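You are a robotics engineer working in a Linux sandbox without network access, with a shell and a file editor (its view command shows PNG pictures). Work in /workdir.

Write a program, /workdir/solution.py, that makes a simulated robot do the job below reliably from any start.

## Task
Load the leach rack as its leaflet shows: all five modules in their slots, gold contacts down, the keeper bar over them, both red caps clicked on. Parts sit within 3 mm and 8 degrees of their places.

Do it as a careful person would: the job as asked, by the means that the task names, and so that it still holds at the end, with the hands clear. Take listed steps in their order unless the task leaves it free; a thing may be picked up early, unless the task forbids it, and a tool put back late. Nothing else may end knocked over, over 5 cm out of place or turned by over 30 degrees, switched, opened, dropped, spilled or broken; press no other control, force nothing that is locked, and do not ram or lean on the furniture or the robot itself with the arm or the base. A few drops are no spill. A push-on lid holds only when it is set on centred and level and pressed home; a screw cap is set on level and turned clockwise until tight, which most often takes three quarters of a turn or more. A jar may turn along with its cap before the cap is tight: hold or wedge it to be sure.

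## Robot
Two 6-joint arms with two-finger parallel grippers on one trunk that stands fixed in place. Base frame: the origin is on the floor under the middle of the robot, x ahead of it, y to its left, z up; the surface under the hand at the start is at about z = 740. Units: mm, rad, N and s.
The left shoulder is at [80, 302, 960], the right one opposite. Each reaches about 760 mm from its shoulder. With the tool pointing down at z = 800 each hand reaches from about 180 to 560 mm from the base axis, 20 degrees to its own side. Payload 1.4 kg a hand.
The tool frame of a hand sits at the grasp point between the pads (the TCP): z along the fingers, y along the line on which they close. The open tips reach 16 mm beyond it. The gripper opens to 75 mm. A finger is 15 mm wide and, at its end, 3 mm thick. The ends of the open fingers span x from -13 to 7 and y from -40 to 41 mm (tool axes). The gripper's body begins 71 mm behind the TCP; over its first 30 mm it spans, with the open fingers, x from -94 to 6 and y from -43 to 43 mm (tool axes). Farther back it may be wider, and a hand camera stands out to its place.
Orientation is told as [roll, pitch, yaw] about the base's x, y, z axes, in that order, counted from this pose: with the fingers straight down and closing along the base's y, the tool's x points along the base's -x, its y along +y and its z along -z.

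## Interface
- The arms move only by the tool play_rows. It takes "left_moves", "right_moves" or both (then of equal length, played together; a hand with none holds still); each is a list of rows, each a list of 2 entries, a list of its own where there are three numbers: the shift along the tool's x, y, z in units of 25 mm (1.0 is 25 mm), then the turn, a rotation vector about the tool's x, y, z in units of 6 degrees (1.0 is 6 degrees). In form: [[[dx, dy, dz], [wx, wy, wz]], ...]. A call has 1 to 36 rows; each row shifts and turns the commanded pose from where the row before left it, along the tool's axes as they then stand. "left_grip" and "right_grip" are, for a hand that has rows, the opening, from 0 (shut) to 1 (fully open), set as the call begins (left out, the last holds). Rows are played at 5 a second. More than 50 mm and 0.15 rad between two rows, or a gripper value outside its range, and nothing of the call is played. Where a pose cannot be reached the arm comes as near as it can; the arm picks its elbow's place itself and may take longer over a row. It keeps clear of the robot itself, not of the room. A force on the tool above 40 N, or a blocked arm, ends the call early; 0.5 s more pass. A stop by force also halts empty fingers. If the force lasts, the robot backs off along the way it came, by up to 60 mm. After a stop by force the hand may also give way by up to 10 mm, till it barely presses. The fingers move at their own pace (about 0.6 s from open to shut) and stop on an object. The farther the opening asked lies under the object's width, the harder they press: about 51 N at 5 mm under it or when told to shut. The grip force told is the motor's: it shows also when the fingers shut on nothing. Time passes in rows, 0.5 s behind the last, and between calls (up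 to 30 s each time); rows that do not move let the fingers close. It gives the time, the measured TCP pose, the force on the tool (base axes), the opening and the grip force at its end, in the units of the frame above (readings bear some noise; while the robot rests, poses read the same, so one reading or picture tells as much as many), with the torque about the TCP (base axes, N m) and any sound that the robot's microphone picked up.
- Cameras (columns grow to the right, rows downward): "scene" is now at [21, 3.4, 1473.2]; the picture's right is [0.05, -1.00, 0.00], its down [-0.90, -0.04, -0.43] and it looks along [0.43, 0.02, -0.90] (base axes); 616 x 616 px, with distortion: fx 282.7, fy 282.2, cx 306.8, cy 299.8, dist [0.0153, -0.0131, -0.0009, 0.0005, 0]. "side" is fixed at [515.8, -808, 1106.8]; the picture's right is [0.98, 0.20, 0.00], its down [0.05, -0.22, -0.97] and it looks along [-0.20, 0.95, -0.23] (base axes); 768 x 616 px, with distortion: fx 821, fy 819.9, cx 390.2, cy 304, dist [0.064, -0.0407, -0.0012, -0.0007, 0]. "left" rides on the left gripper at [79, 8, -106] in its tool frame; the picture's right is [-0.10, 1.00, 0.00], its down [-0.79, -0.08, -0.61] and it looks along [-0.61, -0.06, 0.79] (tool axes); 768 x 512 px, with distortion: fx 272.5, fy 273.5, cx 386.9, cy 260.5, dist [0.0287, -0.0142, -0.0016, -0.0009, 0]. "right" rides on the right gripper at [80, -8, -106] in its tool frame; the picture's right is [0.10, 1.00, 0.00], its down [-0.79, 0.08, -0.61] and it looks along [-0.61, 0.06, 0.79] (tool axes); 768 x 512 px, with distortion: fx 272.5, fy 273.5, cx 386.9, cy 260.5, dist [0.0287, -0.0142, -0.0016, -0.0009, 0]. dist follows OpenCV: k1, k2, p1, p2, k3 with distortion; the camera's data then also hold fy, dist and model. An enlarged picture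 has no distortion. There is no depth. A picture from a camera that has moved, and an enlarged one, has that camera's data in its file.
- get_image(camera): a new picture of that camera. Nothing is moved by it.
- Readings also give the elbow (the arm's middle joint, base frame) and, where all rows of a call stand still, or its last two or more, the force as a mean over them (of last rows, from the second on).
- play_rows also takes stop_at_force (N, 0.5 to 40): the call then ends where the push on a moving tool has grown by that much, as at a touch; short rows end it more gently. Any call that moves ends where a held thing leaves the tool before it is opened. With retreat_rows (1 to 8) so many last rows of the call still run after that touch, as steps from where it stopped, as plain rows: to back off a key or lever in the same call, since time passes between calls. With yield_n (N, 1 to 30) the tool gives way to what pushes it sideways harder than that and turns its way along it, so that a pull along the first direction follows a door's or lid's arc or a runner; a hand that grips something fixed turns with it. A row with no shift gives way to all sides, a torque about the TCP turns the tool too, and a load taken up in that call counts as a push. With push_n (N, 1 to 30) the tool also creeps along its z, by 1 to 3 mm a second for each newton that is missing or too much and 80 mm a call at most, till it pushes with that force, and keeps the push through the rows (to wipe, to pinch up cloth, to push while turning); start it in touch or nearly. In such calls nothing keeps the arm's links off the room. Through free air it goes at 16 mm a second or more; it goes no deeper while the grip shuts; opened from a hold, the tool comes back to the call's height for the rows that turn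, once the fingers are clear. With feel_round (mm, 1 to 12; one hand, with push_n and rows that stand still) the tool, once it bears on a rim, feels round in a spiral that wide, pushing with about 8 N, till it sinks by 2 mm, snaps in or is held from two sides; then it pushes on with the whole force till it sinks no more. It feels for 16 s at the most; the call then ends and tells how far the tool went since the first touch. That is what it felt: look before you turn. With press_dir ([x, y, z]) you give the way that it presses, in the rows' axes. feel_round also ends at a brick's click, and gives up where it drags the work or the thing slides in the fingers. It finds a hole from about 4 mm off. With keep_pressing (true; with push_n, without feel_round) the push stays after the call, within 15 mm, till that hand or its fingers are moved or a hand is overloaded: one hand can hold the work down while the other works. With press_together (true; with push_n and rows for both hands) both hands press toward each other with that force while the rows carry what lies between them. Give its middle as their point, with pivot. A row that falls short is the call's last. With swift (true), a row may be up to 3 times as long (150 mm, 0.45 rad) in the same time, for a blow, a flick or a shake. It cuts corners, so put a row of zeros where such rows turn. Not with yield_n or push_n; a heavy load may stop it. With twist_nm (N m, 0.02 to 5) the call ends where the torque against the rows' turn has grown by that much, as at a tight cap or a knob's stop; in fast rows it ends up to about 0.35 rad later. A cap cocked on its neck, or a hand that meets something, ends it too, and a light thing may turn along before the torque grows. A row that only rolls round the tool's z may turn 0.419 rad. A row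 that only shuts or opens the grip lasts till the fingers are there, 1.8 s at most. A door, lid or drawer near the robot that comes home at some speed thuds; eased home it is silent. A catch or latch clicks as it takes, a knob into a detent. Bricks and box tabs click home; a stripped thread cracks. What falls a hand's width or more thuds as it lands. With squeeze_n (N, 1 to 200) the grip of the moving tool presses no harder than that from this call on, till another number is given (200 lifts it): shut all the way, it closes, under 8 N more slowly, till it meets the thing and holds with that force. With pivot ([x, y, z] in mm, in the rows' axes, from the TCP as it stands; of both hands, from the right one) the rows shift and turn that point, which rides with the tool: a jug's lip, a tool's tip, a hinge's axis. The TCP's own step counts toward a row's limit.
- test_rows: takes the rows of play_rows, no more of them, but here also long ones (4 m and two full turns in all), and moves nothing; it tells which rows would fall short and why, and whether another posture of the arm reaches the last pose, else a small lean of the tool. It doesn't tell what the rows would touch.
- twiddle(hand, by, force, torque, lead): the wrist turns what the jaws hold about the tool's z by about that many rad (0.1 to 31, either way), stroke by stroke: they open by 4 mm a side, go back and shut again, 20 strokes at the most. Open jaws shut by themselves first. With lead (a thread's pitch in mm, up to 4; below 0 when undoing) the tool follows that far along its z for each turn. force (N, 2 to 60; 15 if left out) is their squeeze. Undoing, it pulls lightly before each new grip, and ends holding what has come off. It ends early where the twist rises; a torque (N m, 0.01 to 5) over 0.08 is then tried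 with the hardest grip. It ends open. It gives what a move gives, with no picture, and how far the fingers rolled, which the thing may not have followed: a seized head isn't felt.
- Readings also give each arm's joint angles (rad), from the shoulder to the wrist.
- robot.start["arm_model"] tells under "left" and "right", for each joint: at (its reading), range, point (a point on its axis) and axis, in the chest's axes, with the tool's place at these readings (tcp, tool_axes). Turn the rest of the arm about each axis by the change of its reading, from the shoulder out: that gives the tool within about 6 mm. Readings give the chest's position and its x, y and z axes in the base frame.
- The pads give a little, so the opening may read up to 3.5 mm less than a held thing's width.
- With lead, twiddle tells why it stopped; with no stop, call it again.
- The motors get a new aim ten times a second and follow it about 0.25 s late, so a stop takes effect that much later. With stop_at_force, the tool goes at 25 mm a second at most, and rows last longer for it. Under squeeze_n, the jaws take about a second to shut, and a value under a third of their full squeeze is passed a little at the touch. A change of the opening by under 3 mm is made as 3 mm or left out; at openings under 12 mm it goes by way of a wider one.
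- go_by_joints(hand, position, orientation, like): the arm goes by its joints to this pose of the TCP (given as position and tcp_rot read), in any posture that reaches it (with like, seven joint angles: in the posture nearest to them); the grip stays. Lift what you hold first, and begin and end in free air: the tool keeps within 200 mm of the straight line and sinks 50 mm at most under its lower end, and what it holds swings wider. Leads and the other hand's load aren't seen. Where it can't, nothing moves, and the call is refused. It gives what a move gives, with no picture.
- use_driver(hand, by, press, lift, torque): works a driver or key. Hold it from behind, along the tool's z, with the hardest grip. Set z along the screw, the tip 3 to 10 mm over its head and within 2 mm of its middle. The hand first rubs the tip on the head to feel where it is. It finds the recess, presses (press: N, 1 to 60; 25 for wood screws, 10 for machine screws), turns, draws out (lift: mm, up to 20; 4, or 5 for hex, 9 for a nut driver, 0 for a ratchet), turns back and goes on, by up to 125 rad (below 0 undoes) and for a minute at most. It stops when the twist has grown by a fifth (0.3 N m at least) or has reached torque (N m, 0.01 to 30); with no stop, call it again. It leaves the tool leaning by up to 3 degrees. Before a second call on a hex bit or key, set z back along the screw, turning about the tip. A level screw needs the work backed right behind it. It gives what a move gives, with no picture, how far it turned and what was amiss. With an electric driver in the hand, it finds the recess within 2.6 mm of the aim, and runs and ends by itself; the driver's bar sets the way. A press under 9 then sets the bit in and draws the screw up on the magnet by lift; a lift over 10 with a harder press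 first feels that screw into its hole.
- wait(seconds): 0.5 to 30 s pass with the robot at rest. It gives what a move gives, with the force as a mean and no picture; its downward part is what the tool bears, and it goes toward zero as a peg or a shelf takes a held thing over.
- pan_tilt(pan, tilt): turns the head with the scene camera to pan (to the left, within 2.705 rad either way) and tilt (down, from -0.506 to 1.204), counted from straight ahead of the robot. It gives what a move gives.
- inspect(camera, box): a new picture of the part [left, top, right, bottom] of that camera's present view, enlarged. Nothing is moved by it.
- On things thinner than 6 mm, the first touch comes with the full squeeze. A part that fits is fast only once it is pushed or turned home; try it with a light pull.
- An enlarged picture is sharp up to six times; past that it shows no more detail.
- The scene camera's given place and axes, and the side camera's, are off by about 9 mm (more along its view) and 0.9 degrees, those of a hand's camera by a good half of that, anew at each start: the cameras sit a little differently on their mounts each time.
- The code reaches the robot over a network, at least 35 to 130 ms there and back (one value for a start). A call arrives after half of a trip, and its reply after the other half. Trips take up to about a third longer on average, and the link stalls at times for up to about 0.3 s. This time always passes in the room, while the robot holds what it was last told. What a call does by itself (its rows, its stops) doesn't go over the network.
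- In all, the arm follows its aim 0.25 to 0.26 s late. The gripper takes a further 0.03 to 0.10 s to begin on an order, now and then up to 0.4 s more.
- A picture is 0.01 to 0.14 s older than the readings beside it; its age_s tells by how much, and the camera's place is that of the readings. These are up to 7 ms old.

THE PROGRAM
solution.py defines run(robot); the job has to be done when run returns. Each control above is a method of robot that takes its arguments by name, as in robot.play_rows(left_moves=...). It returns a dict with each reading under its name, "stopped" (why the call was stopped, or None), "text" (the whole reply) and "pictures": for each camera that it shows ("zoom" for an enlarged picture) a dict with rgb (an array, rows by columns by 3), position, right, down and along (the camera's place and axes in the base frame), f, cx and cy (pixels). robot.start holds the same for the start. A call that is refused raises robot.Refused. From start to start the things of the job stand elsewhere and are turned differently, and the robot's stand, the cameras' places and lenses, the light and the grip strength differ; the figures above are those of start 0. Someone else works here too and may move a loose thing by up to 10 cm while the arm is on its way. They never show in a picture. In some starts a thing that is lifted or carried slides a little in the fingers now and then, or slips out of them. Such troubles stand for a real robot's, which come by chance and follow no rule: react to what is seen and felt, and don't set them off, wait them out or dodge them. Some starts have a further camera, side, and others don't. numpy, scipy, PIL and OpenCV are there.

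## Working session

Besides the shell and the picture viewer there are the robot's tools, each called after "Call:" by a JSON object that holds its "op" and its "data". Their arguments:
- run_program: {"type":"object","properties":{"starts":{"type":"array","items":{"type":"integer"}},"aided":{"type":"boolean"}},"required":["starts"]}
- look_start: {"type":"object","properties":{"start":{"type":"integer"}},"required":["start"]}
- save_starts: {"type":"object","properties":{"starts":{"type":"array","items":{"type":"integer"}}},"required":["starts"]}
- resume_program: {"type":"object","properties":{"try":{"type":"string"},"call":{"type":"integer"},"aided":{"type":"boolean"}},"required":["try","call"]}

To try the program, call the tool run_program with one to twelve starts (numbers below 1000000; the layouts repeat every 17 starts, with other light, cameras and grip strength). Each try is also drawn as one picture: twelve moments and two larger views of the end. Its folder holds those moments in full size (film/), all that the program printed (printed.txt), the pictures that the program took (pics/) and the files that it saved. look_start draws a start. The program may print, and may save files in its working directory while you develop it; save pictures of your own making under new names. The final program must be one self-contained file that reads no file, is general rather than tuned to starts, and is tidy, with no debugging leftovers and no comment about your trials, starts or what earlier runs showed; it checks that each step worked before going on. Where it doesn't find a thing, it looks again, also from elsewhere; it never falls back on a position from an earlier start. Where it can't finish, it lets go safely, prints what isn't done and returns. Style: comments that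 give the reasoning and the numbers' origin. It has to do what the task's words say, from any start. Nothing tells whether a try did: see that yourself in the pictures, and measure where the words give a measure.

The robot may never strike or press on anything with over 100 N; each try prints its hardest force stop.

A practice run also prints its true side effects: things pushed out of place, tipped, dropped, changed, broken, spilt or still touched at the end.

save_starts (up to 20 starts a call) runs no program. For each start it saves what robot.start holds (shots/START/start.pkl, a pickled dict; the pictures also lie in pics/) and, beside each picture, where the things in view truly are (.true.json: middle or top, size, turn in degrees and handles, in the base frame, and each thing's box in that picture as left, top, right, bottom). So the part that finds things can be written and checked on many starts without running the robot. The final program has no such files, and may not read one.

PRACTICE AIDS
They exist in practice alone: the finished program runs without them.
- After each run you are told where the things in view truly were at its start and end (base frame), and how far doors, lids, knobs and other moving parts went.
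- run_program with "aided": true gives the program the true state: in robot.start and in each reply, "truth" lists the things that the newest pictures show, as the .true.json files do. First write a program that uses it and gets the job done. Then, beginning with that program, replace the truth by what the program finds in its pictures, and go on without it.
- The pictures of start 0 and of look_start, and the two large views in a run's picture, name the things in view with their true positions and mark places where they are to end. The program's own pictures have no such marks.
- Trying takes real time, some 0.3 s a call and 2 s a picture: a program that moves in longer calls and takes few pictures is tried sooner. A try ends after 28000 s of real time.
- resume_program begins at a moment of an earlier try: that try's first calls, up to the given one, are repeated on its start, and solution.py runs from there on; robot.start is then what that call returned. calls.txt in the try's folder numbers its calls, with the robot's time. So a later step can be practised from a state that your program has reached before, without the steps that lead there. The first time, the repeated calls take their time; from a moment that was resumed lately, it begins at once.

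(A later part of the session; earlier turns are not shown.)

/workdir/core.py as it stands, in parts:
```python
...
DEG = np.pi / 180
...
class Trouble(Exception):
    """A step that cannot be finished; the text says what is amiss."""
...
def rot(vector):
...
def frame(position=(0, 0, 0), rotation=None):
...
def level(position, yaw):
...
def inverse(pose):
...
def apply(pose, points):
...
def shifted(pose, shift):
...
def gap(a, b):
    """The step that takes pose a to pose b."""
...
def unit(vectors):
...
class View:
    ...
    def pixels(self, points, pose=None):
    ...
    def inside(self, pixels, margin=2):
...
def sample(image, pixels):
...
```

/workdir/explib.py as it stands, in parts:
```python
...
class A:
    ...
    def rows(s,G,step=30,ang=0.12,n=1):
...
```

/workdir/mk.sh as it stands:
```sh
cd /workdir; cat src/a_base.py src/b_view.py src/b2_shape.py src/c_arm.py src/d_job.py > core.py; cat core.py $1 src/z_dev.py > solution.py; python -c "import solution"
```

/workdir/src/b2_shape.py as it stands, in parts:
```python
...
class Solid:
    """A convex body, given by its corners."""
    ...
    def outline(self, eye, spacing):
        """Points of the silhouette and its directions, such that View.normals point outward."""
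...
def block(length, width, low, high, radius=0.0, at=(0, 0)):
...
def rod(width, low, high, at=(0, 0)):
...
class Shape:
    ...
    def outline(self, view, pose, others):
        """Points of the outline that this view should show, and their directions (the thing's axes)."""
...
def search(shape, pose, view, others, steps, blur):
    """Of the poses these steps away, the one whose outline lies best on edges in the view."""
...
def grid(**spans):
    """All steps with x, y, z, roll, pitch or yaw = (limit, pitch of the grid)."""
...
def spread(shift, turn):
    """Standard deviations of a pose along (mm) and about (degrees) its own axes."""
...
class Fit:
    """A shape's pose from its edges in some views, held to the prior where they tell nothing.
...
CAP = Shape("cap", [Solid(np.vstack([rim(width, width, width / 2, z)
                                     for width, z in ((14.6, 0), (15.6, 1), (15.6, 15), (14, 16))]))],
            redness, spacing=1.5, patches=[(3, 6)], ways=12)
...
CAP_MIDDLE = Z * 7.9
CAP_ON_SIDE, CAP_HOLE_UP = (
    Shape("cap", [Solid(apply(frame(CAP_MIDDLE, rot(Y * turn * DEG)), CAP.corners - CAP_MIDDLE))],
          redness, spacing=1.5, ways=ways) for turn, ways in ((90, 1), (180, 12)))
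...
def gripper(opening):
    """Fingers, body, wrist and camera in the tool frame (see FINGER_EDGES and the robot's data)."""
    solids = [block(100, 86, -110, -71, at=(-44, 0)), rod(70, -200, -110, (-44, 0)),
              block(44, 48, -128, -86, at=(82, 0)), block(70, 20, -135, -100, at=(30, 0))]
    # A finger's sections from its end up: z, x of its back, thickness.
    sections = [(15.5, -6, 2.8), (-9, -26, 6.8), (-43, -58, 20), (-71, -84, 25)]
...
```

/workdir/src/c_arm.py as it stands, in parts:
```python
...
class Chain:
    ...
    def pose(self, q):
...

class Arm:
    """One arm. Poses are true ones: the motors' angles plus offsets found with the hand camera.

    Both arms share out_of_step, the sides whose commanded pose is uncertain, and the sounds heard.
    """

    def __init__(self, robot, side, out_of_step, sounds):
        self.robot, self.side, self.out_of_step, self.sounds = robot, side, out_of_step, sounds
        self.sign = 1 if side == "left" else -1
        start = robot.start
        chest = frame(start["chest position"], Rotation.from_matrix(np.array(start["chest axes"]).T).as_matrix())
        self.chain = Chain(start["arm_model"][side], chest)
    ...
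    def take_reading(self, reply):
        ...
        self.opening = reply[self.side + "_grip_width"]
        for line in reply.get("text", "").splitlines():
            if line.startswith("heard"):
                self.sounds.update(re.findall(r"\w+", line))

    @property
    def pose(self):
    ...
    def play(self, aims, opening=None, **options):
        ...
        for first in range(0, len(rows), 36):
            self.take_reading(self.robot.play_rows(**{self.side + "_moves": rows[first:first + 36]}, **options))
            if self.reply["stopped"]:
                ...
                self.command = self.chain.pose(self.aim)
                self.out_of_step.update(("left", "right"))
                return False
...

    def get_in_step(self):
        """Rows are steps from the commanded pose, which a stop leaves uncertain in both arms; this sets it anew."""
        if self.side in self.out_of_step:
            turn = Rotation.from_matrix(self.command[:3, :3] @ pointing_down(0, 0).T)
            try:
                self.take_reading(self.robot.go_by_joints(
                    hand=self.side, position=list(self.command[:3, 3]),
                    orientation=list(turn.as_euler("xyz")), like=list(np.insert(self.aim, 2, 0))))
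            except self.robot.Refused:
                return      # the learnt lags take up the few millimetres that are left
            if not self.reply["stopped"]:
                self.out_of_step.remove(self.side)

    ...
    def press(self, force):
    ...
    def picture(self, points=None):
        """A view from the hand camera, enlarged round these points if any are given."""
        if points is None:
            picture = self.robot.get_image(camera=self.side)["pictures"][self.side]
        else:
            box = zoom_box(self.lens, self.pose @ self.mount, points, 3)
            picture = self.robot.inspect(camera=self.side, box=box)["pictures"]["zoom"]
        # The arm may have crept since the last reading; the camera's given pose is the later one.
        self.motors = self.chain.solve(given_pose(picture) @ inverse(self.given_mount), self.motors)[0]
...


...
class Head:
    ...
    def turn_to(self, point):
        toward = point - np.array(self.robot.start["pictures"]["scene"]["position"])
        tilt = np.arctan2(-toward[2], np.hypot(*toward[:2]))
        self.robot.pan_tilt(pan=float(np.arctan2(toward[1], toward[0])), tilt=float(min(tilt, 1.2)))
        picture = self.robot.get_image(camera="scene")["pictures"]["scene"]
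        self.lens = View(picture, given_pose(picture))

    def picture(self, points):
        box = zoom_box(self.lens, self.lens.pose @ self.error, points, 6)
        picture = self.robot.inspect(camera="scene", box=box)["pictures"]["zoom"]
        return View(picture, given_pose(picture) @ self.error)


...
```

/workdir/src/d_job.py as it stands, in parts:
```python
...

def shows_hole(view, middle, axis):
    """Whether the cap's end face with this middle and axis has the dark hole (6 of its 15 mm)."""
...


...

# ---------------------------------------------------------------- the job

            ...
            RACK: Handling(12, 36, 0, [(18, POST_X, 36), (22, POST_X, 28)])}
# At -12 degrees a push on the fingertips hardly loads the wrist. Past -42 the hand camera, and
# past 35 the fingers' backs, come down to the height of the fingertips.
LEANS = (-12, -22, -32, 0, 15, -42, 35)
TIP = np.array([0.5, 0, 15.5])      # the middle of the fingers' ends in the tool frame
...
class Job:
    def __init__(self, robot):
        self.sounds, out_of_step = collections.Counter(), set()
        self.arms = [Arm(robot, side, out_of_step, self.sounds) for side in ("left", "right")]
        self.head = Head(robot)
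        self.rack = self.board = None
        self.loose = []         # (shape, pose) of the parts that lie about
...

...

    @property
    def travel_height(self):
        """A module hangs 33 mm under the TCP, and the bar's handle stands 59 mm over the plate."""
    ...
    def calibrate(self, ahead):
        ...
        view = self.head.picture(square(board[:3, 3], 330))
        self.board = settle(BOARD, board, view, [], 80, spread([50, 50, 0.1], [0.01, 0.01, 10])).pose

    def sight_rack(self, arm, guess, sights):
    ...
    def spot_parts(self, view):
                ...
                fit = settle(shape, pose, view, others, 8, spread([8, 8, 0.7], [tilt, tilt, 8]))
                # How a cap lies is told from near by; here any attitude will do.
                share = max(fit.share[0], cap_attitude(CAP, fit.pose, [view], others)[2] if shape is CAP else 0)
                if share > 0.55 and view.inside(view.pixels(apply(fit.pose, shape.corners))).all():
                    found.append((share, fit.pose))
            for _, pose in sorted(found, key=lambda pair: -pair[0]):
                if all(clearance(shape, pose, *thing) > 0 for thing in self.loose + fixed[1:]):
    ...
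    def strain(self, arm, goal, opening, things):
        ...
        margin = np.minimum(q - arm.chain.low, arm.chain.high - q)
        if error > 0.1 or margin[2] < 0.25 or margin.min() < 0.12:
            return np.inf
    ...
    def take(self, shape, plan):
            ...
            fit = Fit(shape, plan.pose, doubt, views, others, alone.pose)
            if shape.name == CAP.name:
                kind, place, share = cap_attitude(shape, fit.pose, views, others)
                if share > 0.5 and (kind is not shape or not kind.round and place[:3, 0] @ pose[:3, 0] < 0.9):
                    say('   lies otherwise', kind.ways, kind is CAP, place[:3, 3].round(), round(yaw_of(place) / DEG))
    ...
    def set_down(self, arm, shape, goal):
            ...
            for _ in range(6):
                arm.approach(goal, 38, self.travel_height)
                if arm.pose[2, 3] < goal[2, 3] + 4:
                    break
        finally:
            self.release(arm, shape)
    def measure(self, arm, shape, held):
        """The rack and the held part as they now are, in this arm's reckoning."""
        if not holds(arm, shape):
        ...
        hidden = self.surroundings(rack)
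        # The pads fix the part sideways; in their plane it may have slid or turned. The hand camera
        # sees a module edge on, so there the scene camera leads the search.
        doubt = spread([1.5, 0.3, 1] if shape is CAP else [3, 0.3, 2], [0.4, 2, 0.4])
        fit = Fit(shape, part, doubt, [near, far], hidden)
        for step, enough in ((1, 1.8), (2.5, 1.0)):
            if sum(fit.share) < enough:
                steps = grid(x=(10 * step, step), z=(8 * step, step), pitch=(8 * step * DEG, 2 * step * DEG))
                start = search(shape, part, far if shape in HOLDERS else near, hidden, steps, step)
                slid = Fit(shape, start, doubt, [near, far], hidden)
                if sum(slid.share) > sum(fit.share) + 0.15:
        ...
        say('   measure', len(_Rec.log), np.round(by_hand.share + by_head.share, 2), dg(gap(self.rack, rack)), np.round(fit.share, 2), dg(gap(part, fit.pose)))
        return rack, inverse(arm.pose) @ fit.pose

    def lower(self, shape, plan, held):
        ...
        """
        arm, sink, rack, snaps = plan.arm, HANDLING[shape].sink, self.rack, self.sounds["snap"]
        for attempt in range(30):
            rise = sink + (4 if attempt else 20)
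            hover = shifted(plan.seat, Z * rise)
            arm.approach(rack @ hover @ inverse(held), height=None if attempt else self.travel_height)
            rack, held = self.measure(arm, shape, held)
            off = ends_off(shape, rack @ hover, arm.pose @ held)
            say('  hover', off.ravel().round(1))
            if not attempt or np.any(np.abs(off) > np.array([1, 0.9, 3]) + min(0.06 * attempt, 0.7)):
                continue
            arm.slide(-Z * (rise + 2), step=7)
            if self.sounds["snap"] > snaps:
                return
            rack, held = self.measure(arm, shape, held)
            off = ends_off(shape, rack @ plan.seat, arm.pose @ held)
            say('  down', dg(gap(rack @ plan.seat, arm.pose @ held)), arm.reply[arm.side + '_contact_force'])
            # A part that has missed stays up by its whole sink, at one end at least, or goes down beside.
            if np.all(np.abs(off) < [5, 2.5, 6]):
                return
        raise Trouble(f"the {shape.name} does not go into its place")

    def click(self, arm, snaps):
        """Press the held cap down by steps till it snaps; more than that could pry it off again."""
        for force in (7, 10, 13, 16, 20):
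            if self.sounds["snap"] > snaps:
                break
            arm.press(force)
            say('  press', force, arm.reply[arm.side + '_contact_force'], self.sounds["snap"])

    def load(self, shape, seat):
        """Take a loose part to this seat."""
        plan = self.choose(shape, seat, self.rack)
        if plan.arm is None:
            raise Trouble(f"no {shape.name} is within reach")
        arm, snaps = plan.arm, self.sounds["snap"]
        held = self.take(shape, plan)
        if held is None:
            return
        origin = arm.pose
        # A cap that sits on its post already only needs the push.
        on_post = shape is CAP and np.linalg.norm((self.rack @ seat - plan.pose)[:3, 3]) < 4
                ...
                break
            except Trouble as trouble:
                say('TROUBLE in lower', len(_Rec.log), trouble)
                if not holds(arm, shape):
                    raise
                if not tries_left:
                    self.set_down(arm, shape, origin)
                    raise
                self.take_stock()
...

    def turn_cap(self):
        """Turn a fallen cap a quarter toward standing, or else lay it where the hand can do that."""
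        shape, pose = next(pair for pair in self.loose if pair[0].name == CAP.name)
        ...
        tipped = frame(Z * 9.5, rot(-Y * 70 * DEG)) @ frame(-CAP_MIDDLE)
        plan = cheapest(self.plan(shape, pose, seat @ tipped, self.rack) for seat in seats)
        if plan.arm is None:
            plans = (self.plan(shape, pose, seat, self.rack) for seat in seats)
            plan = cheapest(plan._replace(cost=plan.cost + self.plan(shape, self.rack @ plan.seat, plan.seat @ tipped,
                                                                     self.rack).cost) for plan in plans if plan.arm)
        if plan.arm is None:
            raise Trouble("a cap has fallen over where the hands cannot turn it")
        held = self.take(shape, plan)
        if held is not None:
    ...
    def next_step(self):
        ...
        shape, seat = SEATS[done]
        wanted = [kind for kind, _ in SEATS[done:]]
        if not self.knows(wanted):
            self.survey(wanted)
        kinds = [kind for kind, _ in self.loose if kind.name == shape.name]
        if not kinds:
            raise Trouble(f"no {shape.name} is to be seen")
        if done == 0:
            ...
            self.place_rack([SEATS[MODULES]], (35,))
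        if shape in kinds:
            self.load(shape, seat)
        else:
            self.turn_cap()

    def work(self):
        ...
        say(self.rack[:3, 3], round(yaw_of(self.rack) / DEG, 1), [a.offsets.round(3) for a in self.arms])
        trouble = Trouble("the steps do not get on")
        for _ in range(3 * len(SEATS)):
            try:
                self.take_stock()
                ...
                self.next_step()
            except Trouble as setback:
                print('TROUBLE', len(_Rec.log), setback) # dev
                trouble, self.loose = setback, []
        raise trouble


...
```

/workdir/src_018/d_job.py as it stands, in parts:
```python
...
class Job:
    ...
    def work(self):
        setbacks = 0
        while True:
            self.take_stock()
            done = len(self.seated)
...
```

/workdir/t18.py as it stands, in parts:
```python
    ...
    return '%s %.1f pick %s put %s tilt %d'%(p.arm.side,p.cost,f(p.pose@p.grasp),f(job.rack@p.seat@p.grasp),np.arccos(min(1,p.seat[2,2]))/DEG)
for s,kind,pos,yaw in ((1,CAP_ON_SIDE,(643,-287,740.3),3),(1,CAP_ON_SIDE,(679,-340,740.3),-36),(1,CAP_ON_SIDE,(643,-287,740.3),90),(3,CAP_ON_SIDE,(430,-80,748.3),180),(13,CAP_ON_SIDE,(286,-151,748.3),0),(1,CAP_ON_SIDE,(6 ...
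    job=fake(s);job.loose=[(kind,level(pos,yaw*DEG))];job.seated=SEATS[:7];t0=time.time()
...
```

```bash
cd /workdir; cp -r src src_021; python - <<'E'
import re
def sub(f,a,b,n=1):
    s=open(f).read(); assert s.count(a)>=1,(f,a); assert n==0 or s.count(a)==n,(f,a,s.count(a)); open(f,'w').write(s.replace(a,b))
f='src/b2_shape.py'
sub(f,'''    solids = [block(100, 86, -110, -71, at=(-44, 0)), rod(70, -200, -110, (-44, 0)),
              block(44, 48, -128, -86, at=(82, 0)), block(70, 20, -135, -100, at=(30, 0))]
''','''    camera = apply(frame([79, 0, -106], rot(-Y * 38 * DEG)), block(32, 46, -30, 5).corners)
    solids = [block(100, 86, -110, -71, at=(-44, 0)), rod(70, -200, -110, (-44, 0)),
              Solid(camera), block(70, 20, -135, -100, at=(30, 0))]
''')
f='src/c_arm.py'
sub(f,'''class Arm:
    """One arm. Poses are true ones: the motors' angles plus offsets found with the hand camera.

    Both arms share out_of_step, the sides whose commanded pose is uncertain, and the sounds heard.
    """

    def __init__(self, robot, side, out_of_step, sounds):
        self.robot, self.side, self.out_of_step, self.sounds = robot, side, out_of_step, sounds
        self.sign = 1 if side == "left" else -1
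        start = robot.start
''','''class Link:
    """The robot's controls, with a count of the sounds heard and the sides whose commanded pose is uncertain."""

    def __init__(self, robot):
        self.robot = robot
        self.sounds, self.out_of_step = collections.Counter(), set()

    def call(self, control, **arguments):
        reply = getattr(self.robot, control)(**arguments)
        for line in reply.get("text", "").splitlines():
            if line.startswith("heard"):
                self.sounds.update(re.findall(r"\\w+", line))
        return reply

    def picture(self, camera, box=None):
        if box is None:
            return self.call("get_image", camera=camera)["pictures"][camera]
        return self.call("inspect", camera=camera, box=box)["pictures"]["zoom"]


class Arm:
    """One arm. Poses are true ones: the motors' angles plus offsets found with the hand camera."""

    def __init__(self, link, side):
        self.link, self.side = link, side
        self.sign = 1 if side == "left" else -1
        start = link.robot.start
''')
sub(f,'''        for line in reply.get("text", "").splitlines():
            if line.startswith("heard"):
                self.sounds.update(re.findall(r"\\w+", line))

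    @property''','''
    @property''')
sub(f,'''self.take_reading(self.robot.play_rows(**{self.side + "_moves": rows[first:first + 36]}, **options))''',
'''self.take_reading(self.link.call("play_rows", **{self.side + "_moves": rows[first:first + 36]}, **options))''')
sub(f,'self.out_of_step.update','self.link.out_of_step.update')
sub(f,'in self.out_of_step:','in self.link.out_of_step:')
sub(f,'self.out_of_step.remove','self.link.out_of_step.remove')
sub(f,'''self.robot.go_by_joints(
                    hand=''','''self.link.call(
                    "go_by_joints", hand=''')
sub(f,'except self.robot.Refused','except self.link.robot.Refused')
sub(f,'''        if points is None:
            picture = self.robot.get_image(camera=self.side)["pictures"][self.side]
        else:
            box = zoom_box(self.lens, self.pose @ self.mount, points, 3)
            picture = self.robot.inspect(camera=self.side, box=box)["pictures"]["zoom"]
''','''        box = None if points is None else zoom_box(self.lens, self.pose @ self.mount, points, 3)
        picture = self.link.picture(self.side, box)
''')
sub(f,'''    def __init__(self, robot):
        self.robot = robot
        self.error''','''    def __init__(self, link):
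        self.link = link
        self.error''')
sub(f,'np.array(self.robot.start["pictures"]','np.array(self.link.robot.start["pictures"]')
sub(f,'self.robot.pan_tilt(pan','self.link.call("pan_tilt", pan')
sub(f,'self.robot.get_image(camera="scene")["pictures"]["scene"]','self.link.picture("scene")')
sub(f,'''        box = zoom_box(self.lens, self.lens.pose @ self.error, points, 6)
        picture = self.robot.inspect(camera="scene", box=box)["pictures"]["zoom"]
''','''        picture = self.link.picture("scene", zoom_box(self.lens, self.lens.pose @ self.error, points, 6))
''')
f='src/d_job.py'
s=open(f).read()
a=s.index('def shows_hole');b=s.index('# ---------------------------------------------------------------- the job')
s=s[:a]+'''def end_face(view, middle, axis):
    """Of a cap's end with this middle and axis: whether it has the dark hole, and how uneven it looks."""
    first = unit(np.cross(axis, view.eye - middle) + 1e-6)
    angles = np.arange(32)[:, None] * np.pi / 16
    ring = np.cos(angles) * first + np.sin(angles) * np.cross(axis, first)
    soft = cv2.GaussianBlur(view.rgb, (0, 0), 0.7)
    hole, face = (np.vstack([sample(soft, view.pixels(middle + radius * ring)) for radius in radii])
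                  for radii in ([1.8], [4.4, 5.2, 6]))      # the hole's radius is 3 mm, the face's 7
    colour = np.median(face, 0)
    return np.median(hole[:, 0]) < 0.8 * colour[0], np.abs(face - colour).mean() / max(colour[0], 1)


def cap_fits(pose, view, others):
    """A cap near this pose, fitted as standing and as lying on its side."""
    doubt = spread([4, 4, 1.5], [0.5, 0.5, 20])
    return (Fit(CAP, pose, doubt, [view], others),
            best_of(Fit(CAP_ON_SIDE, pose @ level([0, 0, 0], turn * DEG), doubt, [view], others)
                    for turn in range(-90, 90, 30)))


def cap_attitude(pose, view, others):
    """How a cap lies, from a close view: its shape, its pose, and the share of its outline found.

    Seen along its axis from half above, a lying cap has a standing one's outline. But its ends are
    smooth, to about 2 %, while its fluted side is uneven by 5 % and more.
    """
    standing, lying = cap_fits(pose, view, others)
    hole_up, top = end_face(view, apply(standing.pose, 2 * CAP_MIDDLE), Z)
    middle, axis = apply(lying.pose, CAP_MIDDLE), lying.pose[:3, 0]
    facing = unit(view.eye - middle) @ axis
    hole, end = end_face(view, middle + 8 * np.sign(facing) * axis, axis)
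    end_seen = abs(facing) > 0.4
    say('     attitude', np.round([standing.share[0], top, hole_up, lying.share[0], end, hole, facing], 2))
    if standing.share[0] - 6 * top > lying.share[0] - 6 * min(end, 0.1) + 0.3 * (hole and end_seen):
        return CAP_HOLE_UP if hole_up else CAP, standing.pose, standing.share[0]
    flipped = end_seen and hole == (facing > 0)
    return CAP_ON_SIDE, lying.pose @ level([0, 0, 0], np.pi * flipped), lying.share[0]


'''+s[b:]
open(f,'w').write(s)
sub(f,'''# At -12 degrees a push on the fingertips hardly loads the wrist. Past -42 the hand camera, and
# past 35 the fingers' backs, come down to the height of the fingertips.
LEANS = (-12, -22, -32, 0, 15, -42, 35)''','''# At -12 degrees a push on the fingertips hardly loads the wrist. Past -50 the hand camera, and
# past 35 the fingers' backs, come down to the height of the fingertips.
LEANS = (-12, -22, -32, 0, 15, -42, -50, 35)''')
sub(f,'''        self.sounds, out_of_step = collections.Counter(), set()
        self.arms = [Arm(robot, side, out_of_step, self.sounds) for side in ("left", "right")]
        self.head = Head(robot)
''','''        link = Link(robot)
        self.sounds = link.sounds
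        self.arms = [Arm(link, side) for side in ("left", "right")]
        self.head = Head(link)
''')
sub(f,'''        self.board = settle(BOARD, board, view, [], 80, spread([50, 50, 0.1], [0.01, 0.01, 10])).pose
''','''        doubt = spread([50, 50, 0.1], [0.01, 0.01, 10])
        self.board = best_of(settle(BOARD, board @ frame([x, y, 0]), view, [], 24, doubt)
                             for x, y in itertools.product((-40, 0, 40), repeat=2)).pose
''')
sub(f,'''                # How a cap lies is told from near by; here any attitude will do.
                share = max(fit.share[0], cap_attitude(CAP, fit.pose, [view], others)[2] if shape is CAP else 0)
                if share > 0.55 and view.inside(view.pixels(apply(fit.pose, shape.corners))).all():
                    found.append((share, fit.pose))
''','''                # How a cap lies is told from near by. Those on the leaflet have up to 3/4 of its outline.
                share = (best_of(cap_fits(fit.pose, view, others)) if shape is CAP else fit).share[0]
                whole = view.inside(view.pixels(apply(fit.pose, shape.corners))).all()
                if whole and share > (0.82 if shape is CAP else 0.55):
                    found.append((share, fit.pose))
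''')
sub(f,'margin[2] < 0.25 or margin.min() < 0.12','margin.min() < 0.12')
sub(f,'''            if shape.name == CAP.name:
                kind, place, share = cap_attitude(shape, fit.pose, views, others)
                if share > 0.5''','''            if rise and shape.name == CAP.name:     # lower down, the hand's shadow lies on it
                kind, place, share = cap_attitude(fit.pose, views[0], others)
                if share > 0.6''')
sub(f,'''                arm.approach(goal, 38, self.travel_height)
                if arm.pose[2, 3] < goal[2, 3] + 4:
                    break
''','''                arm.approach(shifted(goal, Z * 15), height=self.travel_height)
                arm.slide(-Z * 15, step=5)
                if arm.pose[2, 3] < goal[2, 3] + 7:
                    break
''')
sub(f,'''        """The rack and the held part as they now are, in this arm's reckoning."""''',
'''        """The rack's pose in this arm's reckoning, the part's in the tool frame, and whether both cameras saw it."""''')
sub(f,'''        # The pads fix the part sideways; in their plane it may have slid or turned. The hand camera
        # sees a module edge on, so there the scene camera leads the search.
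        doubt = spread([1.5, 0.3, 1] if shape is CAP else [3, 0.3, 2], [0.4, 2, 0.4])
''','''        # The pads fix the part sideways; in their plane it may have slid or turned. The hand camera
        # sees a module edge on, so there the scene camera leads the search. It tells the distance of a
        # cap poorly, so that is sought only up and down, the way its weight and the pin push it.
        doubt = spread([0.8, 0.3, 2] if shape is CAP else [3, 0.3, 2], [0.4, 2, 0.4])
''')
sub(f,'''                steps = grid(x=(10 * step, step), z=(8 * step, step), pitch=(8 * step * DEG, 2 * step * DEG))
                start = search(shape, part, far if shape in HOLDERS else near, hidden, steps, step)
''','''                spans = {} if shape is CAP else {"x": (10 * step, step), "pitch": (8 * step * DEG, 2 * step * DEG)}
                steps = grid(z=(8 * step, step), **spans)
                start = search(shape, part, far if shape in HOLDERS else near, hidden, steps, step)
''')
sub(f,'''        return rack, inverse(arm.pose) @ fit.pose
''','''        return rack, inverse(arm.pose) @ fit.pose, min(fit.share) > 0.5
''')
s=open(f).read()
a=s.index('        arm, sink, rack, snaps = plan.arm');b=s.index('    def turn_cap')
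s=s[:a]+'''        arm, sink, rack, snaps = plan.arm, HANDLING[shape].sink, self.rack, self.sounds["snap"]
        known = held        # what one camera alone tells is not built upon, lest its errors add up
        for attempt in range(30):
            rise = sink + (4 if attempt else 20)
            hover = shifted(plan.seat, Z * rise)
            arm.approach(rack @ hover @ inverse(held), height=None if attempt else self.travel_height)
            rack, held, sure = self.measure(arm, shape, known)
            known = held if sure else known
            off = ends_off(shape, rack @ hover, arm.pose @ held)
            say('  hover', off.ravel().round(1))
            if not attempt or np.any(np.abs(off) > np.array([1, 0.9, 3]) + min(0.06 * attempt, 0.7)):
                continue
            arm.slide(-Z * (rise + 2), step=7)
            if self.sounds["snap"] > snaps:
                return
            rack, held, _ = self.measure(arm, shape, known)
            off = ends_off(shape, rack @ plan.seat, arm.pose @ held)
            say('  down', dg(gap(rack @ plan.seat, arm.pose @ held)), arm.reply[arm.side + '_contact_force'])
            # A part that has missed stays up by its whole sink, at one end at least, or goes down beside.
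            if np.all(np.abs(off) < [5, 2.5, 6]) and (shape is not CAP or self.click(arm, snaps)):
                return
        raise Trouble(f"the {shape.name} does not go into its place")

    def click(self, arm, snaps):
        """Press the held cap down by steps till it snaps, and tell if it did; more could pry it off again."""
        for force in (7, 10, 13, 16, 20):
            if self.sounds["snap"] > snaps:
                break
            arm.press(force)
            say('  press', force, arm.reply[arm.side + '_contact_force'], self.sounds["snap"])
        return self.sounds["snap"] > snaps

    def load(self, shape, plan):
        """Take a loose part to its seat."""
        arm = plan.arm
        held = self.take(shape, plan)
        if held is None:
            return
        origin = arm.pose
        if shape is CAP and np.linalg.norm((self.rack @ plan.seat - plan.pose)[:3, 3]) < 4:
            try:
                self.click(arm, self.sounds["snap"])      # it sits on its post already
            finally:
                self.release(arm, shape)
            return
        for tries_left in (2, 1, 0):
            try:
                self.lower(shape, plan, held)
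                break
            except Trouble as trouble:
                say('TROUBLE in lower', len(_Rec.log), trouble)
                if not holds(arm, shape):
                    raise
                if not tries_left:
                    self.set_down(arm, shape, origin)
                    raise
                self.take_stock()
        self.release(arm, shape)

'''+s[b:]
open(f,'w').write(s)
sub(f,'''    def turn_cap(self):
        """Turn a fallen cap a quarter toward standing, or else lay it where the hand can do that."""''',
'''    def move_cap(self):
        """Turn a fallen cap a quarter toward standing; if it can't be turned or seated from there, bring it nearer."""''')
sub(f,'''        plan = cheapest(self.plan(shape, pose, seat @ tipped, self.rack) for seat in seats)
        if plan.arm is None:
            plans = (self.plan(shape, pose, seat, self.rack) for seat in seats)
            plan = cheapest(plan._replace(cost=plan.cost + self.plan(shape, self.rack @ plan.seat, plan.seat @ tipped,
                                                                     self.rack).cost) for plan in plans if plan.arm)
        if plan.arm is None:
            raise Trouble("a cap has fallen over where the hands cannot turn it")
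''','''        plan = cheapest(self.plan(shape, pose, seat @ tipped, self.rack) for seat in seats if shape is not CAP)
        if plan.arm is None:
            def with_turning(plan):
                turning = self.plan(shape, self.rack @ plan.seat, plan.seat @ tipped, self.rack)
                return plan._replace(cost=plan.cost + min(turning.cost, 99))

            plans = (self.plan(shape, pose, seat, self.rack) for seat in seats[::8 if shape.round else 1])
            plan = cheapest(with_turning(plan) for plan in plans if plan.arm)
        if plan.arm is None:
            raise Trouble("a cap lies out of reach")
''')
sub(f,'''        wanted = [kind for kind, _ in SEATS[done:]]
        if not self.knows(wanted):
            self.survey(wanted)
        kinds = [kind for kind, _ in self.loose if kind.name == shape.name]
        if not kinds:
''','''        if not self.knows([shape]):
            self.survey([kind for kind, _ in SEATS[done:]])
        if not self.knows([shape]):
''')
sub(f,'''        if shape in kinds:
            self.load(shape, seat)
        else:
            self.turn_cap()
''','''        plan = self.choose(shape, seat, self.rack)
        if plan.arm:
            self.load(shape, plan)
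        elif shape is CAP:
            self.move_cap()
        else:
            raise Trouble(f"no {shape.name} is within reach")
''')
sub(f,'''        trouble = Trouble("the steps do not get on")
        for _ in range(3 * len(SEATS)):
''','''        setbacks = 0
        for _ in range(4 * len(SEATS)):
''')
sub(f,'''            except Trouble as setback:
                print('TROUBLE', len(_Rec.log), setback) # dev
                trouble, self.loose = setback, []
        raise trouble
''','''            except Trouble as trouble:
                print('TROUBLE', len(_Rec.log), trouble) # dev
                setbacks, self.loose = setbacks + 1, []
                if setbacks > 8:
                    raise
        raise Trouble("the steps do not get on")
''')
E
sh mk.sh; sed -i 's/turn_cap/move_cap/' t18.py; sed -i 's/^for s,kind,pos,yaw in (/for s,kind,pos,yaw in ((1,CAP_ON_SIDE,(711,-326,740.3),-20),(1,CAP_ON_SIDE,(711,-326,740.3),70),(1,CAP,(740,-326,740.3),70),/' t18.py; time python t18.py
```

```text
1 (711, -326, 740.3) -20 right 12.9 pick yaw -20 lean -42 at [ 702. -323.  760.] put yaw -45 lean -42 at [ 393. -103.  768.] tilt 0 70s
1 (711, -326, 740.3) 70 right 13.4 pick yaw -20 lean -42 at [ 702. -323.  760.] put yaw 45 lean -42 at [ 393. -177.  768.] tilt 0 72s
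1 (740, -326, 740.3) 70 right 12.0 pick yaw 10 lean -50 at [ 729. -328.  765.] put yaw 90 lean -50 at [ 400. -182.  773.] tilt 0 34s
1 (643, -287, 740.3) 3 right 6.2 pick yaw 3 lean -32 at [ 635. -287.  761.] put yaw -45 lean -32 at [ 394. -104.  769.] tilt 0 78s
1 (679, -340, 740.3) -36 right 12.4 pick yaw -36 lean -42 at [ 671. -334.  760.] put yaw -45 lean -42 at [ 393. -103.  768.] tilt 0 76s
1 (643, -287, 740.3) 90 right 6.3 pick yaw 0 lean -32 at [ 635. -287.  761.] put yaw 45 lean -32 at [ 394. -176.  769.] tilt 0 66s
3 (430, -80, 748.3) 180 right 1.9 pick yaw 0 lean -22 at [425. -80. 769.] put yaw -225 lean 47 at [ 443. -123.  767.] tilt 70 36s
13 (286, -151, 748.3) 0 right 6.9 pick yaw 0 lean 35 at [ 295. -151.  768.] put yaw 90 lean -35 at [ 300. -128.  771.] tilt 70 33s
1 (643, -287, 740.3) 45 right 16.0 pick yaw 45 lean -32 at [ 637. -293.  761.] put yaw -45 lean -32 at [ 394. -104.  769.] tilt 0 78s
1 (398, -108, 748.3) -45 right 3.1 pick yaw -225 lean -22 at [ 402. -112.  769.] put yaw -225 lean 47 at [ 393. -103.  767.] tilt 70 31s
real	9m34.683s
user	9m34.313s
sys	0m0.127s
```

Call:
{"op": "run_program", "data": {"starts": [35,37,48,36,38,39]}}

```text
start 35: the program ran to its end; ended at 726 s after 327 calls; force stops 0; side effects: none; picture: runs/023_start35/film.png
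truly, at the start (base frame, mm): scrap module middle [490.0, 55.0, 764.0], turned 0.0 degrees; laptop scrap module middle [530.0, -210.0, 763.0], turned 0.0 degrees; scrap module middle [490.0, 100.0, 764.0], turned 0.0 degrees; laptop scrap module middle [530.0, -255.0, 763.0], turned 0.0 degrees; scrap module middle [490.0, 145.0, 764.0], turned 0.0 degrees; keeper bar middle [343.0, -215.0, 760.0], turned 23.0 degrees; post cap middle [643.0, -287.0, 748.0], turned -87.0 degrees; post cap middle [445.0, -289.0, 756.0], turned -164.0 degrees; folded scrub top middle [509.0, -524.0, 769.0], turned -89.0 degrees; folded scrub top middle [526.0, -519.0, 749.0], turned -91.0 degrees; rack kit board middle [490.0, -80.0, 749.0], turned -90.0 degrees; blue scrub top middle [520.0, 385.0, 758.0], its own corners (two of the hem, then the upper outer ends) [[437.0, 581.0, 742.0], [304.0, 230.0, 741.0], [613.0, 164.0, 741.0], [581.0, 663.0, 747.0]], the middle of its top edge [635.0, 385.0, 752.0], 38% lying open; leach rack middle [520.0, -80.0, 776.0], turned -90.0 degrees
truly, at the end (base frame, mm): scrap module middle [564.0, -80.0, 771.0], turned 90.0 degrees; laptop scrap module middle [542.0, -81.0, 771.0], turned 90.0 degrees; scrap module middle [520.0, -80.0, 771.0], turned 90.0 degrees; laptop scrap module middle [498.0, -81.0, 771.0], turned 90.0 degrees; scrap module middle [476.0, -81.0, 771.0], turned -90.0 degrees; keeper bar middle [520.0, -81.0, 801.0], turned 90.0 degrees; post cap middle [452.0, -80.0, 804.0], turned -95.0 degrees; post cap middle [588.0, -80.0, 804.0], turned -92.0 degrees; folded scrub top middle [509.0, -524.0, 769.0], turned -89.0 degrees; folded scrub top middle [526.0, -519.0, 749.0], turned -91.0 degrees; blue scrub top middle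 [520.0, 385.0, 758.0], its own corners (two of the hem, then the upper outer ends) [[437.0, 581.0, 742.0], [304.0, 230.0, 741.0], [612.0, 163.0, 740.0], [581.0, 663.0, 747.0]], the middle of its top edge [635.0, 385.0, 752.0], 38% lying open
TROUBLE 139 the short module is not where it was
TROUBLE 203 the cap is not where it was
The rack is loaded: five modules, the keeper bar and both caps.

start 37: the program did not end by itself; ended at 4235 s after 3462 calls; force stops 0; side effects: none; picture: runs/023_start37/film.png
truly, at the start (base frame, mm): scrap module middle [540.0, 155.0, 764.0], turned 0.0 degrees; laptop scrap module middle [580.0, -110.0, 763.0], turned 0.0 degrees; scrap module middle [540.0, 200.0, 764.0], turned 0.0 degrees; laptop scrap module middle [580.0, -155.0, 763.0], turned 0.0 degrees; scrap module middle [540.0, 245.0, 764.0], turned 0.0 degrees; keeper bar middle [462.0, -157.0, 762.0], turned -50.0 degrees; post cap middle [424.0, -73.0, 756.0], turned 140.0 degrees; post cap middle [669.0, -88.0, 756.0], turned -89.0 degrees; folded scrub top middle [559.0, -424.0, 769.0], turned -89.0 degrees; folded scrub top middle [576.0, -419.0, 749.0], turned -91.0 degrees; rack kit board middle [540.0, 20.0, 749.0], turned -90.0 degrees; leach rack middle [570.0, 20.0, 776.0], turned -90.0 degrees
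truly, at the end (base frame, mm): scrap module middle [513.0, 7.0, 771.0], turned -98.0 degrees; laptop scrap module middle [492.0, 10.0, 771.0], turned 82.0 degrees; scrap module middle [557.0, 0.0, 771.0], turned -98.0 degrees; laptop scrap module middle [535.0, 4.0, 771.0], turned 82.0 degrees; scrap module middle [469.0, 13.0, 771.0], turned -98.0 degrees; keeper bar middle [513.0, 7.0, 801.0], turned -98.0 degrees; post cap middle [580.0, -2.0, 804.0], turned 65.0 degrees; post cap middle [446.0, 16.0, 804.0], turned -69.0 degrees; folded scrub top middle [553.0, -434.0, 769.0], turned -91.0 degrees; blue scrub top middle [574.0, 482.0, 757.0], its own corners (two of the hem, then the upper outer ends) [[487.0, 681.0, 742.0], [354.0, 330.0, 741.0], [722.0, 228.0, 740.0], [631.0, 763.0, 747.0]], the middle of its top edge [686.0, 484.0, 751.0], 39% lying open; folded scrub top middle [570.0, -433.0, 749.0], turned -94.0 degrees
TROUBLE 386 the long module does not go into its place
TROUBLE 746 the long module does not go into its place
TROUBLE 1127 the long module does not go into its place
TROUBLE 1908 the long module does not go into its place
TROUBLE 2217 the long module does not go into its place
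TROUBLE 2539 the long module does not go into its place
TROUBLE 2883 the long module does not go into its place
TROUBLE 3199 the long module does not go into its place
The rack is loaded: five modules, the keeper bar and both caps.

start 48: the program ran to its end; ended at 382 s after 214 calls; force stops 0; side effects: none; picture: runs/023_start48/film.png
truly, at the start (base frame, mm): scrap module middle [440.0, 5.0, 764.0], turned 0.0 degrees; laptop scrap module middle [480.0, -260.0, 763.0], turned 0.0 degrees; scrap module middle [440.0, 50.0, 764.0], turned 0.0 degrees; laptop scrap module middle [480.0, -305.0, 763.0], turned 0.0 degrees; scrap module middle [440.0, 95.0, 764.0], turned 0.0 degrees; keeper bar middle [470.0, -362.0, 762.0], turned -90.0 degrees; post cap middle [329.0, 43.0, 757.0], turned -137.0 degrees; post cap middle [551.0, -309.0, 756.0], turned -28.0 degrees; folded scrub top middle [459.0, -574.0, 769.0], turned -89.0 degrees; folded scrub top middle [476.0, -569.0, 749.0], turned -91.0 degrees; blue scrub top middle [470.0, 335.0, 758.0], its own corners (two of the hem, then the upper outer ends) [[387.0, 531.0, 742.0], [254.0, 180.0, 741.0], [563.0, 114.0, 741.0], [531.0, 613.0, 747.0]], the middle of its top edge [585.0, 335.0, 752.0], 38% lying open; rack kit board middle [440.0, -130.0, 749.0], turned -90.0 degrees; leach rack middle [470.0, -130.0, 776.0], turned -90.0 degrees
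truly, at the end (base frame, mm): scrap module middle [514.0, -131.0, 772.0], turned 90.0 degrees; laptop scrap module middle [448.0, -131.0, 772.0], turned 90.0 degrees; scrap module middle [470.0, -131.0, 772.0], turned 90.0 degrees; laptop scrap module middle [492.0, -130.0, 772.0], turned 90.0 degrees; scrap module middle [426.0, -130.0, 772.0], turned 90.0 degrees; keeper bar middle [471.0, -131.0, 802.0], turned -90.0 degrees; post cap middle [538.0, -130.0, 804.0], turned 130.0 degrees; post cap middle [402.0, -130.0, 804.0], turned 1.0 degrees; blue scrub top middle [470.0, 335.0, 758.0], its own corners (two of the hem, then the upper outer ends) [[387.0, 531.0, 742.0], [254.0, 180.0, 741.0], [562.0, 114.0, 740.0], [531.0, 613.0, 747.0]], the middle of its top edge [585.0, 335.0, 752.0], 38% lying open; folded scrub top middle [459.0, -574.0, 769.0], turned -89.0 degrees; folded scrub top middle [476.0, -569.0, 749.0], turned -91.0 degrees; rack kit board middle [440.0, -130.0, 750.0], turned -90.0 degrees; leach rack middle [470.0, -130.0, 777.0], turned -90.0 degrees
The rack is loaded: five modules, the keeper bar and both caps.

start 36: the program ran to its end; ended at 401 s after 225 calls; force stops 0; side effects: none; picture: runs/023_start36/film.png
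truly, at the start (base frame, mm): scrap module middle [440.0, 105.0, 764.0], turned 0.0 degrees; laptop scrap module middle [480.0, -160.0, 763.0], turned 0.0 degrees; scrap module middle [440.0, 150.0, 764.0], turned 0.0 degrees; laptop scrap module middle [480.0, -205.0, 763.0], turned 0.0 degrees; scrap module middle [440.0, 195.0, 764.0], turned 0.0 degrees; keeper bar middle [470.0, -262.0, 762.0], turned -90.0 degrees; post cap middle [355.0, 33.0, 757.0], turned 178.0 degrees; post cap middle [321.0, -119.0, 756.0], turned 122.0 degrees; rack kit board middle [440.0, -30.0, 749.0], turned -90.0 degrees; leach rack middle [470.0, -30.0, 776.0], turned -90.0 degrees; blue scrub top middle [470.0, 435.0, 758.0], its own corners (two of the hem, then the upper outer ends) [[387.0, 631.0, 742.0], [254.0, 280.0, 741.0], [563.0, 214.0, 741.0], [531.0, 713.0, 747.0]], the middle of its top edge [585.0, 436.0, 752.0], 38% lying open
truly, at the end (base frame, mm): scrap module middle [514.0, -30.0, 772.0], turned 90.0 degrees; laptop scrap module middle [492.0, -31.0, 772.0], turned 90.0 degrees; scrap module middle [470.0, -30.0, 772.0], turned -90.0 degrees; laptop scrap module middle [448.0, -30.0, 772.0], turned 90.0 degrees; scrap module middle [426.0, -30.0, 772.0], turned -90.0 degrees; keeper bar middle [470.0, -30.0, 802.0], turned -90.0 degrees; post cap middle [538.0, -30.0, 804.0], turned -155.0 degrees; post cap middle [402.0, -30.0, 804.0], turned 31.0 degrees; folded scrub top middle [459.0, -474.0, 769.0], turned -89.0 degrees; folded scrub top middle [476.0, -469.0, 749.0], turned -91.0 degrees; blue scrub top middle [470.0, 435.0, 758.0], its own corners (two of the hem, then the upper outer ends) [[387.0, 631.0, 742.0], [254.0, 280.0, 741.0], [561.0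, 214.0, 740.0], [531.0, 713.0, 747.0]], the middle of its top edge [585.0, 436.0, 752.0], 38% lying open
The rack is loaded: five modules, the keeper bar and both caps.

start 38: the program ran to its end; ended at 439 s after 251 calls; force stops 0; side effects: none; picture: runs/023_start38/film.png
truly, at the start (base frame, mm): scrap module middle [440.0, 155.0, 764.0], turned 0.0 degrees; laptop scrap module middle [480.0, -110.0, 763.0], turned 0.0 degrees; scrap module middle [440.0, 200.0, 764.0], turned 0.0 degrees; laptop scrap module middle [480.0, -155.0, 763.0], turned 0.0 degrees; scrap module middle [440.0, 245.0, 764.0], turned 0.0 degrees; keeper bar middle [440.0, -208.0, 762.0], turned 86.0 degrees; post cap middle [402.0, -157.0, 756.0], turned 174.0 degrees; post cap middle [308.0, -21.0, 756.0], turned 44.0 degrees; folded scrub top middle [459.0, -424.0, 769.0], turned -89.0 degrees; folded scrub top middle [476.0, -419.0, 749.0], turned -91.0 degrees; rack kit board middle [440.0, 20.0, 749.0], turned -90.0 degrees; leach rack middle [470.0, 20.0, 776.0], turned -90.0 degrees; blue scrub top middle [470.0, 485.0, 758.0], its own corners (two of the hem, then the upper outer ends) [[387.0, 681.0, 742.0], [254.0, 330.0, 741.0], [563.0, 264.0, 741.0], [531.0, 763.0, 747.0]], the middle of its top edge [585.0, 485.0, 752.0], 38% lying open
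truly, at the end (base frame, mm): scrap module middle [514.0, 20.0, 771.0], turned -90.0 degrees; laptop scrap module middle [492.0, 19.0, 771.0], turned 90.0 degrees; scrap module middle [470.0, 20.0, 771.0], turned -90.0 degrees; laptop scrap module middle [448.0, 20.0, 771.0], turned 90.0 degrees; scrap module middle [426.0, 20.0, 771.0], turned -90.0 degrees; keeper bar middle [470.0, 20.0, 801.0], turned 90.0 degrees; post cap middle [402.0, 20.0, 804.0], turned -122.0 degrees; post cap middle [538.0, 20.0, 804.0], turned 118.0 degrees; folded scrub top middle [459.0, -424.0, 769.0], turned -89.0 degrees; folded scrub top middle [476.0, -419.0, 749.0], turned -91.0 degrees; blue scrub top middle [470.0, 485.0, 758.0], its own corners (two of the hem, then the upper outer ends) [[387.0, 681.0, 742.0], [254.0, 330.0, 741.0], [562.0, 264.0, 740.0], [531.0, 763.0, 747.0]], the middle of its top edge [585.0, 485.0, 752.0], 38% lying open
The rack is loaded: five modules, the keeper bar and both caps.

start 39: the program ran to its end; ended at 495 s after 278 calls; force stops 0; side effects: none; picture: runs/023_start39/film.png
truly, at the start (base frame, mm): scrap module middle [490.0, 55.0, 764.0], turned 0.0 degrees; laptop scrap module middle [530.0, -210.0, 763.0], turned 0.0 degrees; scrap module middle [490.0, 100.0, 764.0], turned 0.0 degrees; laptop scrap module middle [530.0, -255.0, 763.0], turned 0.0 degrees; scrap module middle [490.0, 145.0, 764.0], turned 0.0 degrees; keeper bar middle [520.0, -312.0, 762.0], turned -90.0 degrees; post cap middle [361.0, -302.0, 756.0], turned -145.0 degrees; post cap middle [414.0, -37.0, 757.0], turned 154.0 degrees; rack kit board middle [490.0, -80.0, 749.0], turned -90.0 degrees; leach rack middle [520.0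, -80.0, 776.0], turned -90.0 degrees; blue scrub top middle [520.0, 385.0, 758.0], its own corners (two of the hem, then the upper outer ends) [[437.0, 581.0, 742.0], [304.0, 230.0, 741.0], [613.0, 164.0, 741.0], [581.0, 663.0, 747.0]], the middle of its top edge [635.0, 385.0, 752.0], 38% lying open; folded scrub top middle [509.0, -524.0, 769.0], turned -89.0 degrees; folded scrub top middle [526.0, -519.0, 749.0], turned -91.0 degrees; leach rack leaflet middle [781.0, -54.0, 873.0], turned -85.0 degrees
truly, at the end (base frame, mm): scrap module middle [564.0, -81.0, 772.0], turned 90.0 degrees; laptop scrap module middle [498.0, -81.0, 772.0], turned 90.0 degrees; scrap module middle [520.0, -80.0, 772.0], turned 90.0 degrees; laptop scrap module middle [542.0, -81.0, 772.0], turned 90.0 degrees; scrap module middle [477.0, -81.0, 772.0], turned -90.0 degrees; keeper bar middle [521.0, -80.0, 802.0], turned -90.0 degrees; post cap middle [452.0, -80.0, 804.0], turned 179.0 degrees; post cap middle [588.0, -80.0, 804.0], turned -142.0 degrees; folded scrub top middle [509.0, -524.0, 769.0], turned -89.0 degrees; blue scrub top middle [520.0, 385.0, 758.0], its own corners (two of the hem, then the upper outer ends) [[437.0, 581.0, 742.0], [304.0, 230.0, 741.0], [612.0, 164.0, 740.0], [581.0, 663.0, 747.0]], the middle of its top edge [635.0, 385.0, 752.0], 38% lying open; folded scrub top middle [526.0, -519.0, 749.0], turned -91.0 degrees
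The rack is loaded: five modules, the keeper bar and both caps.
```

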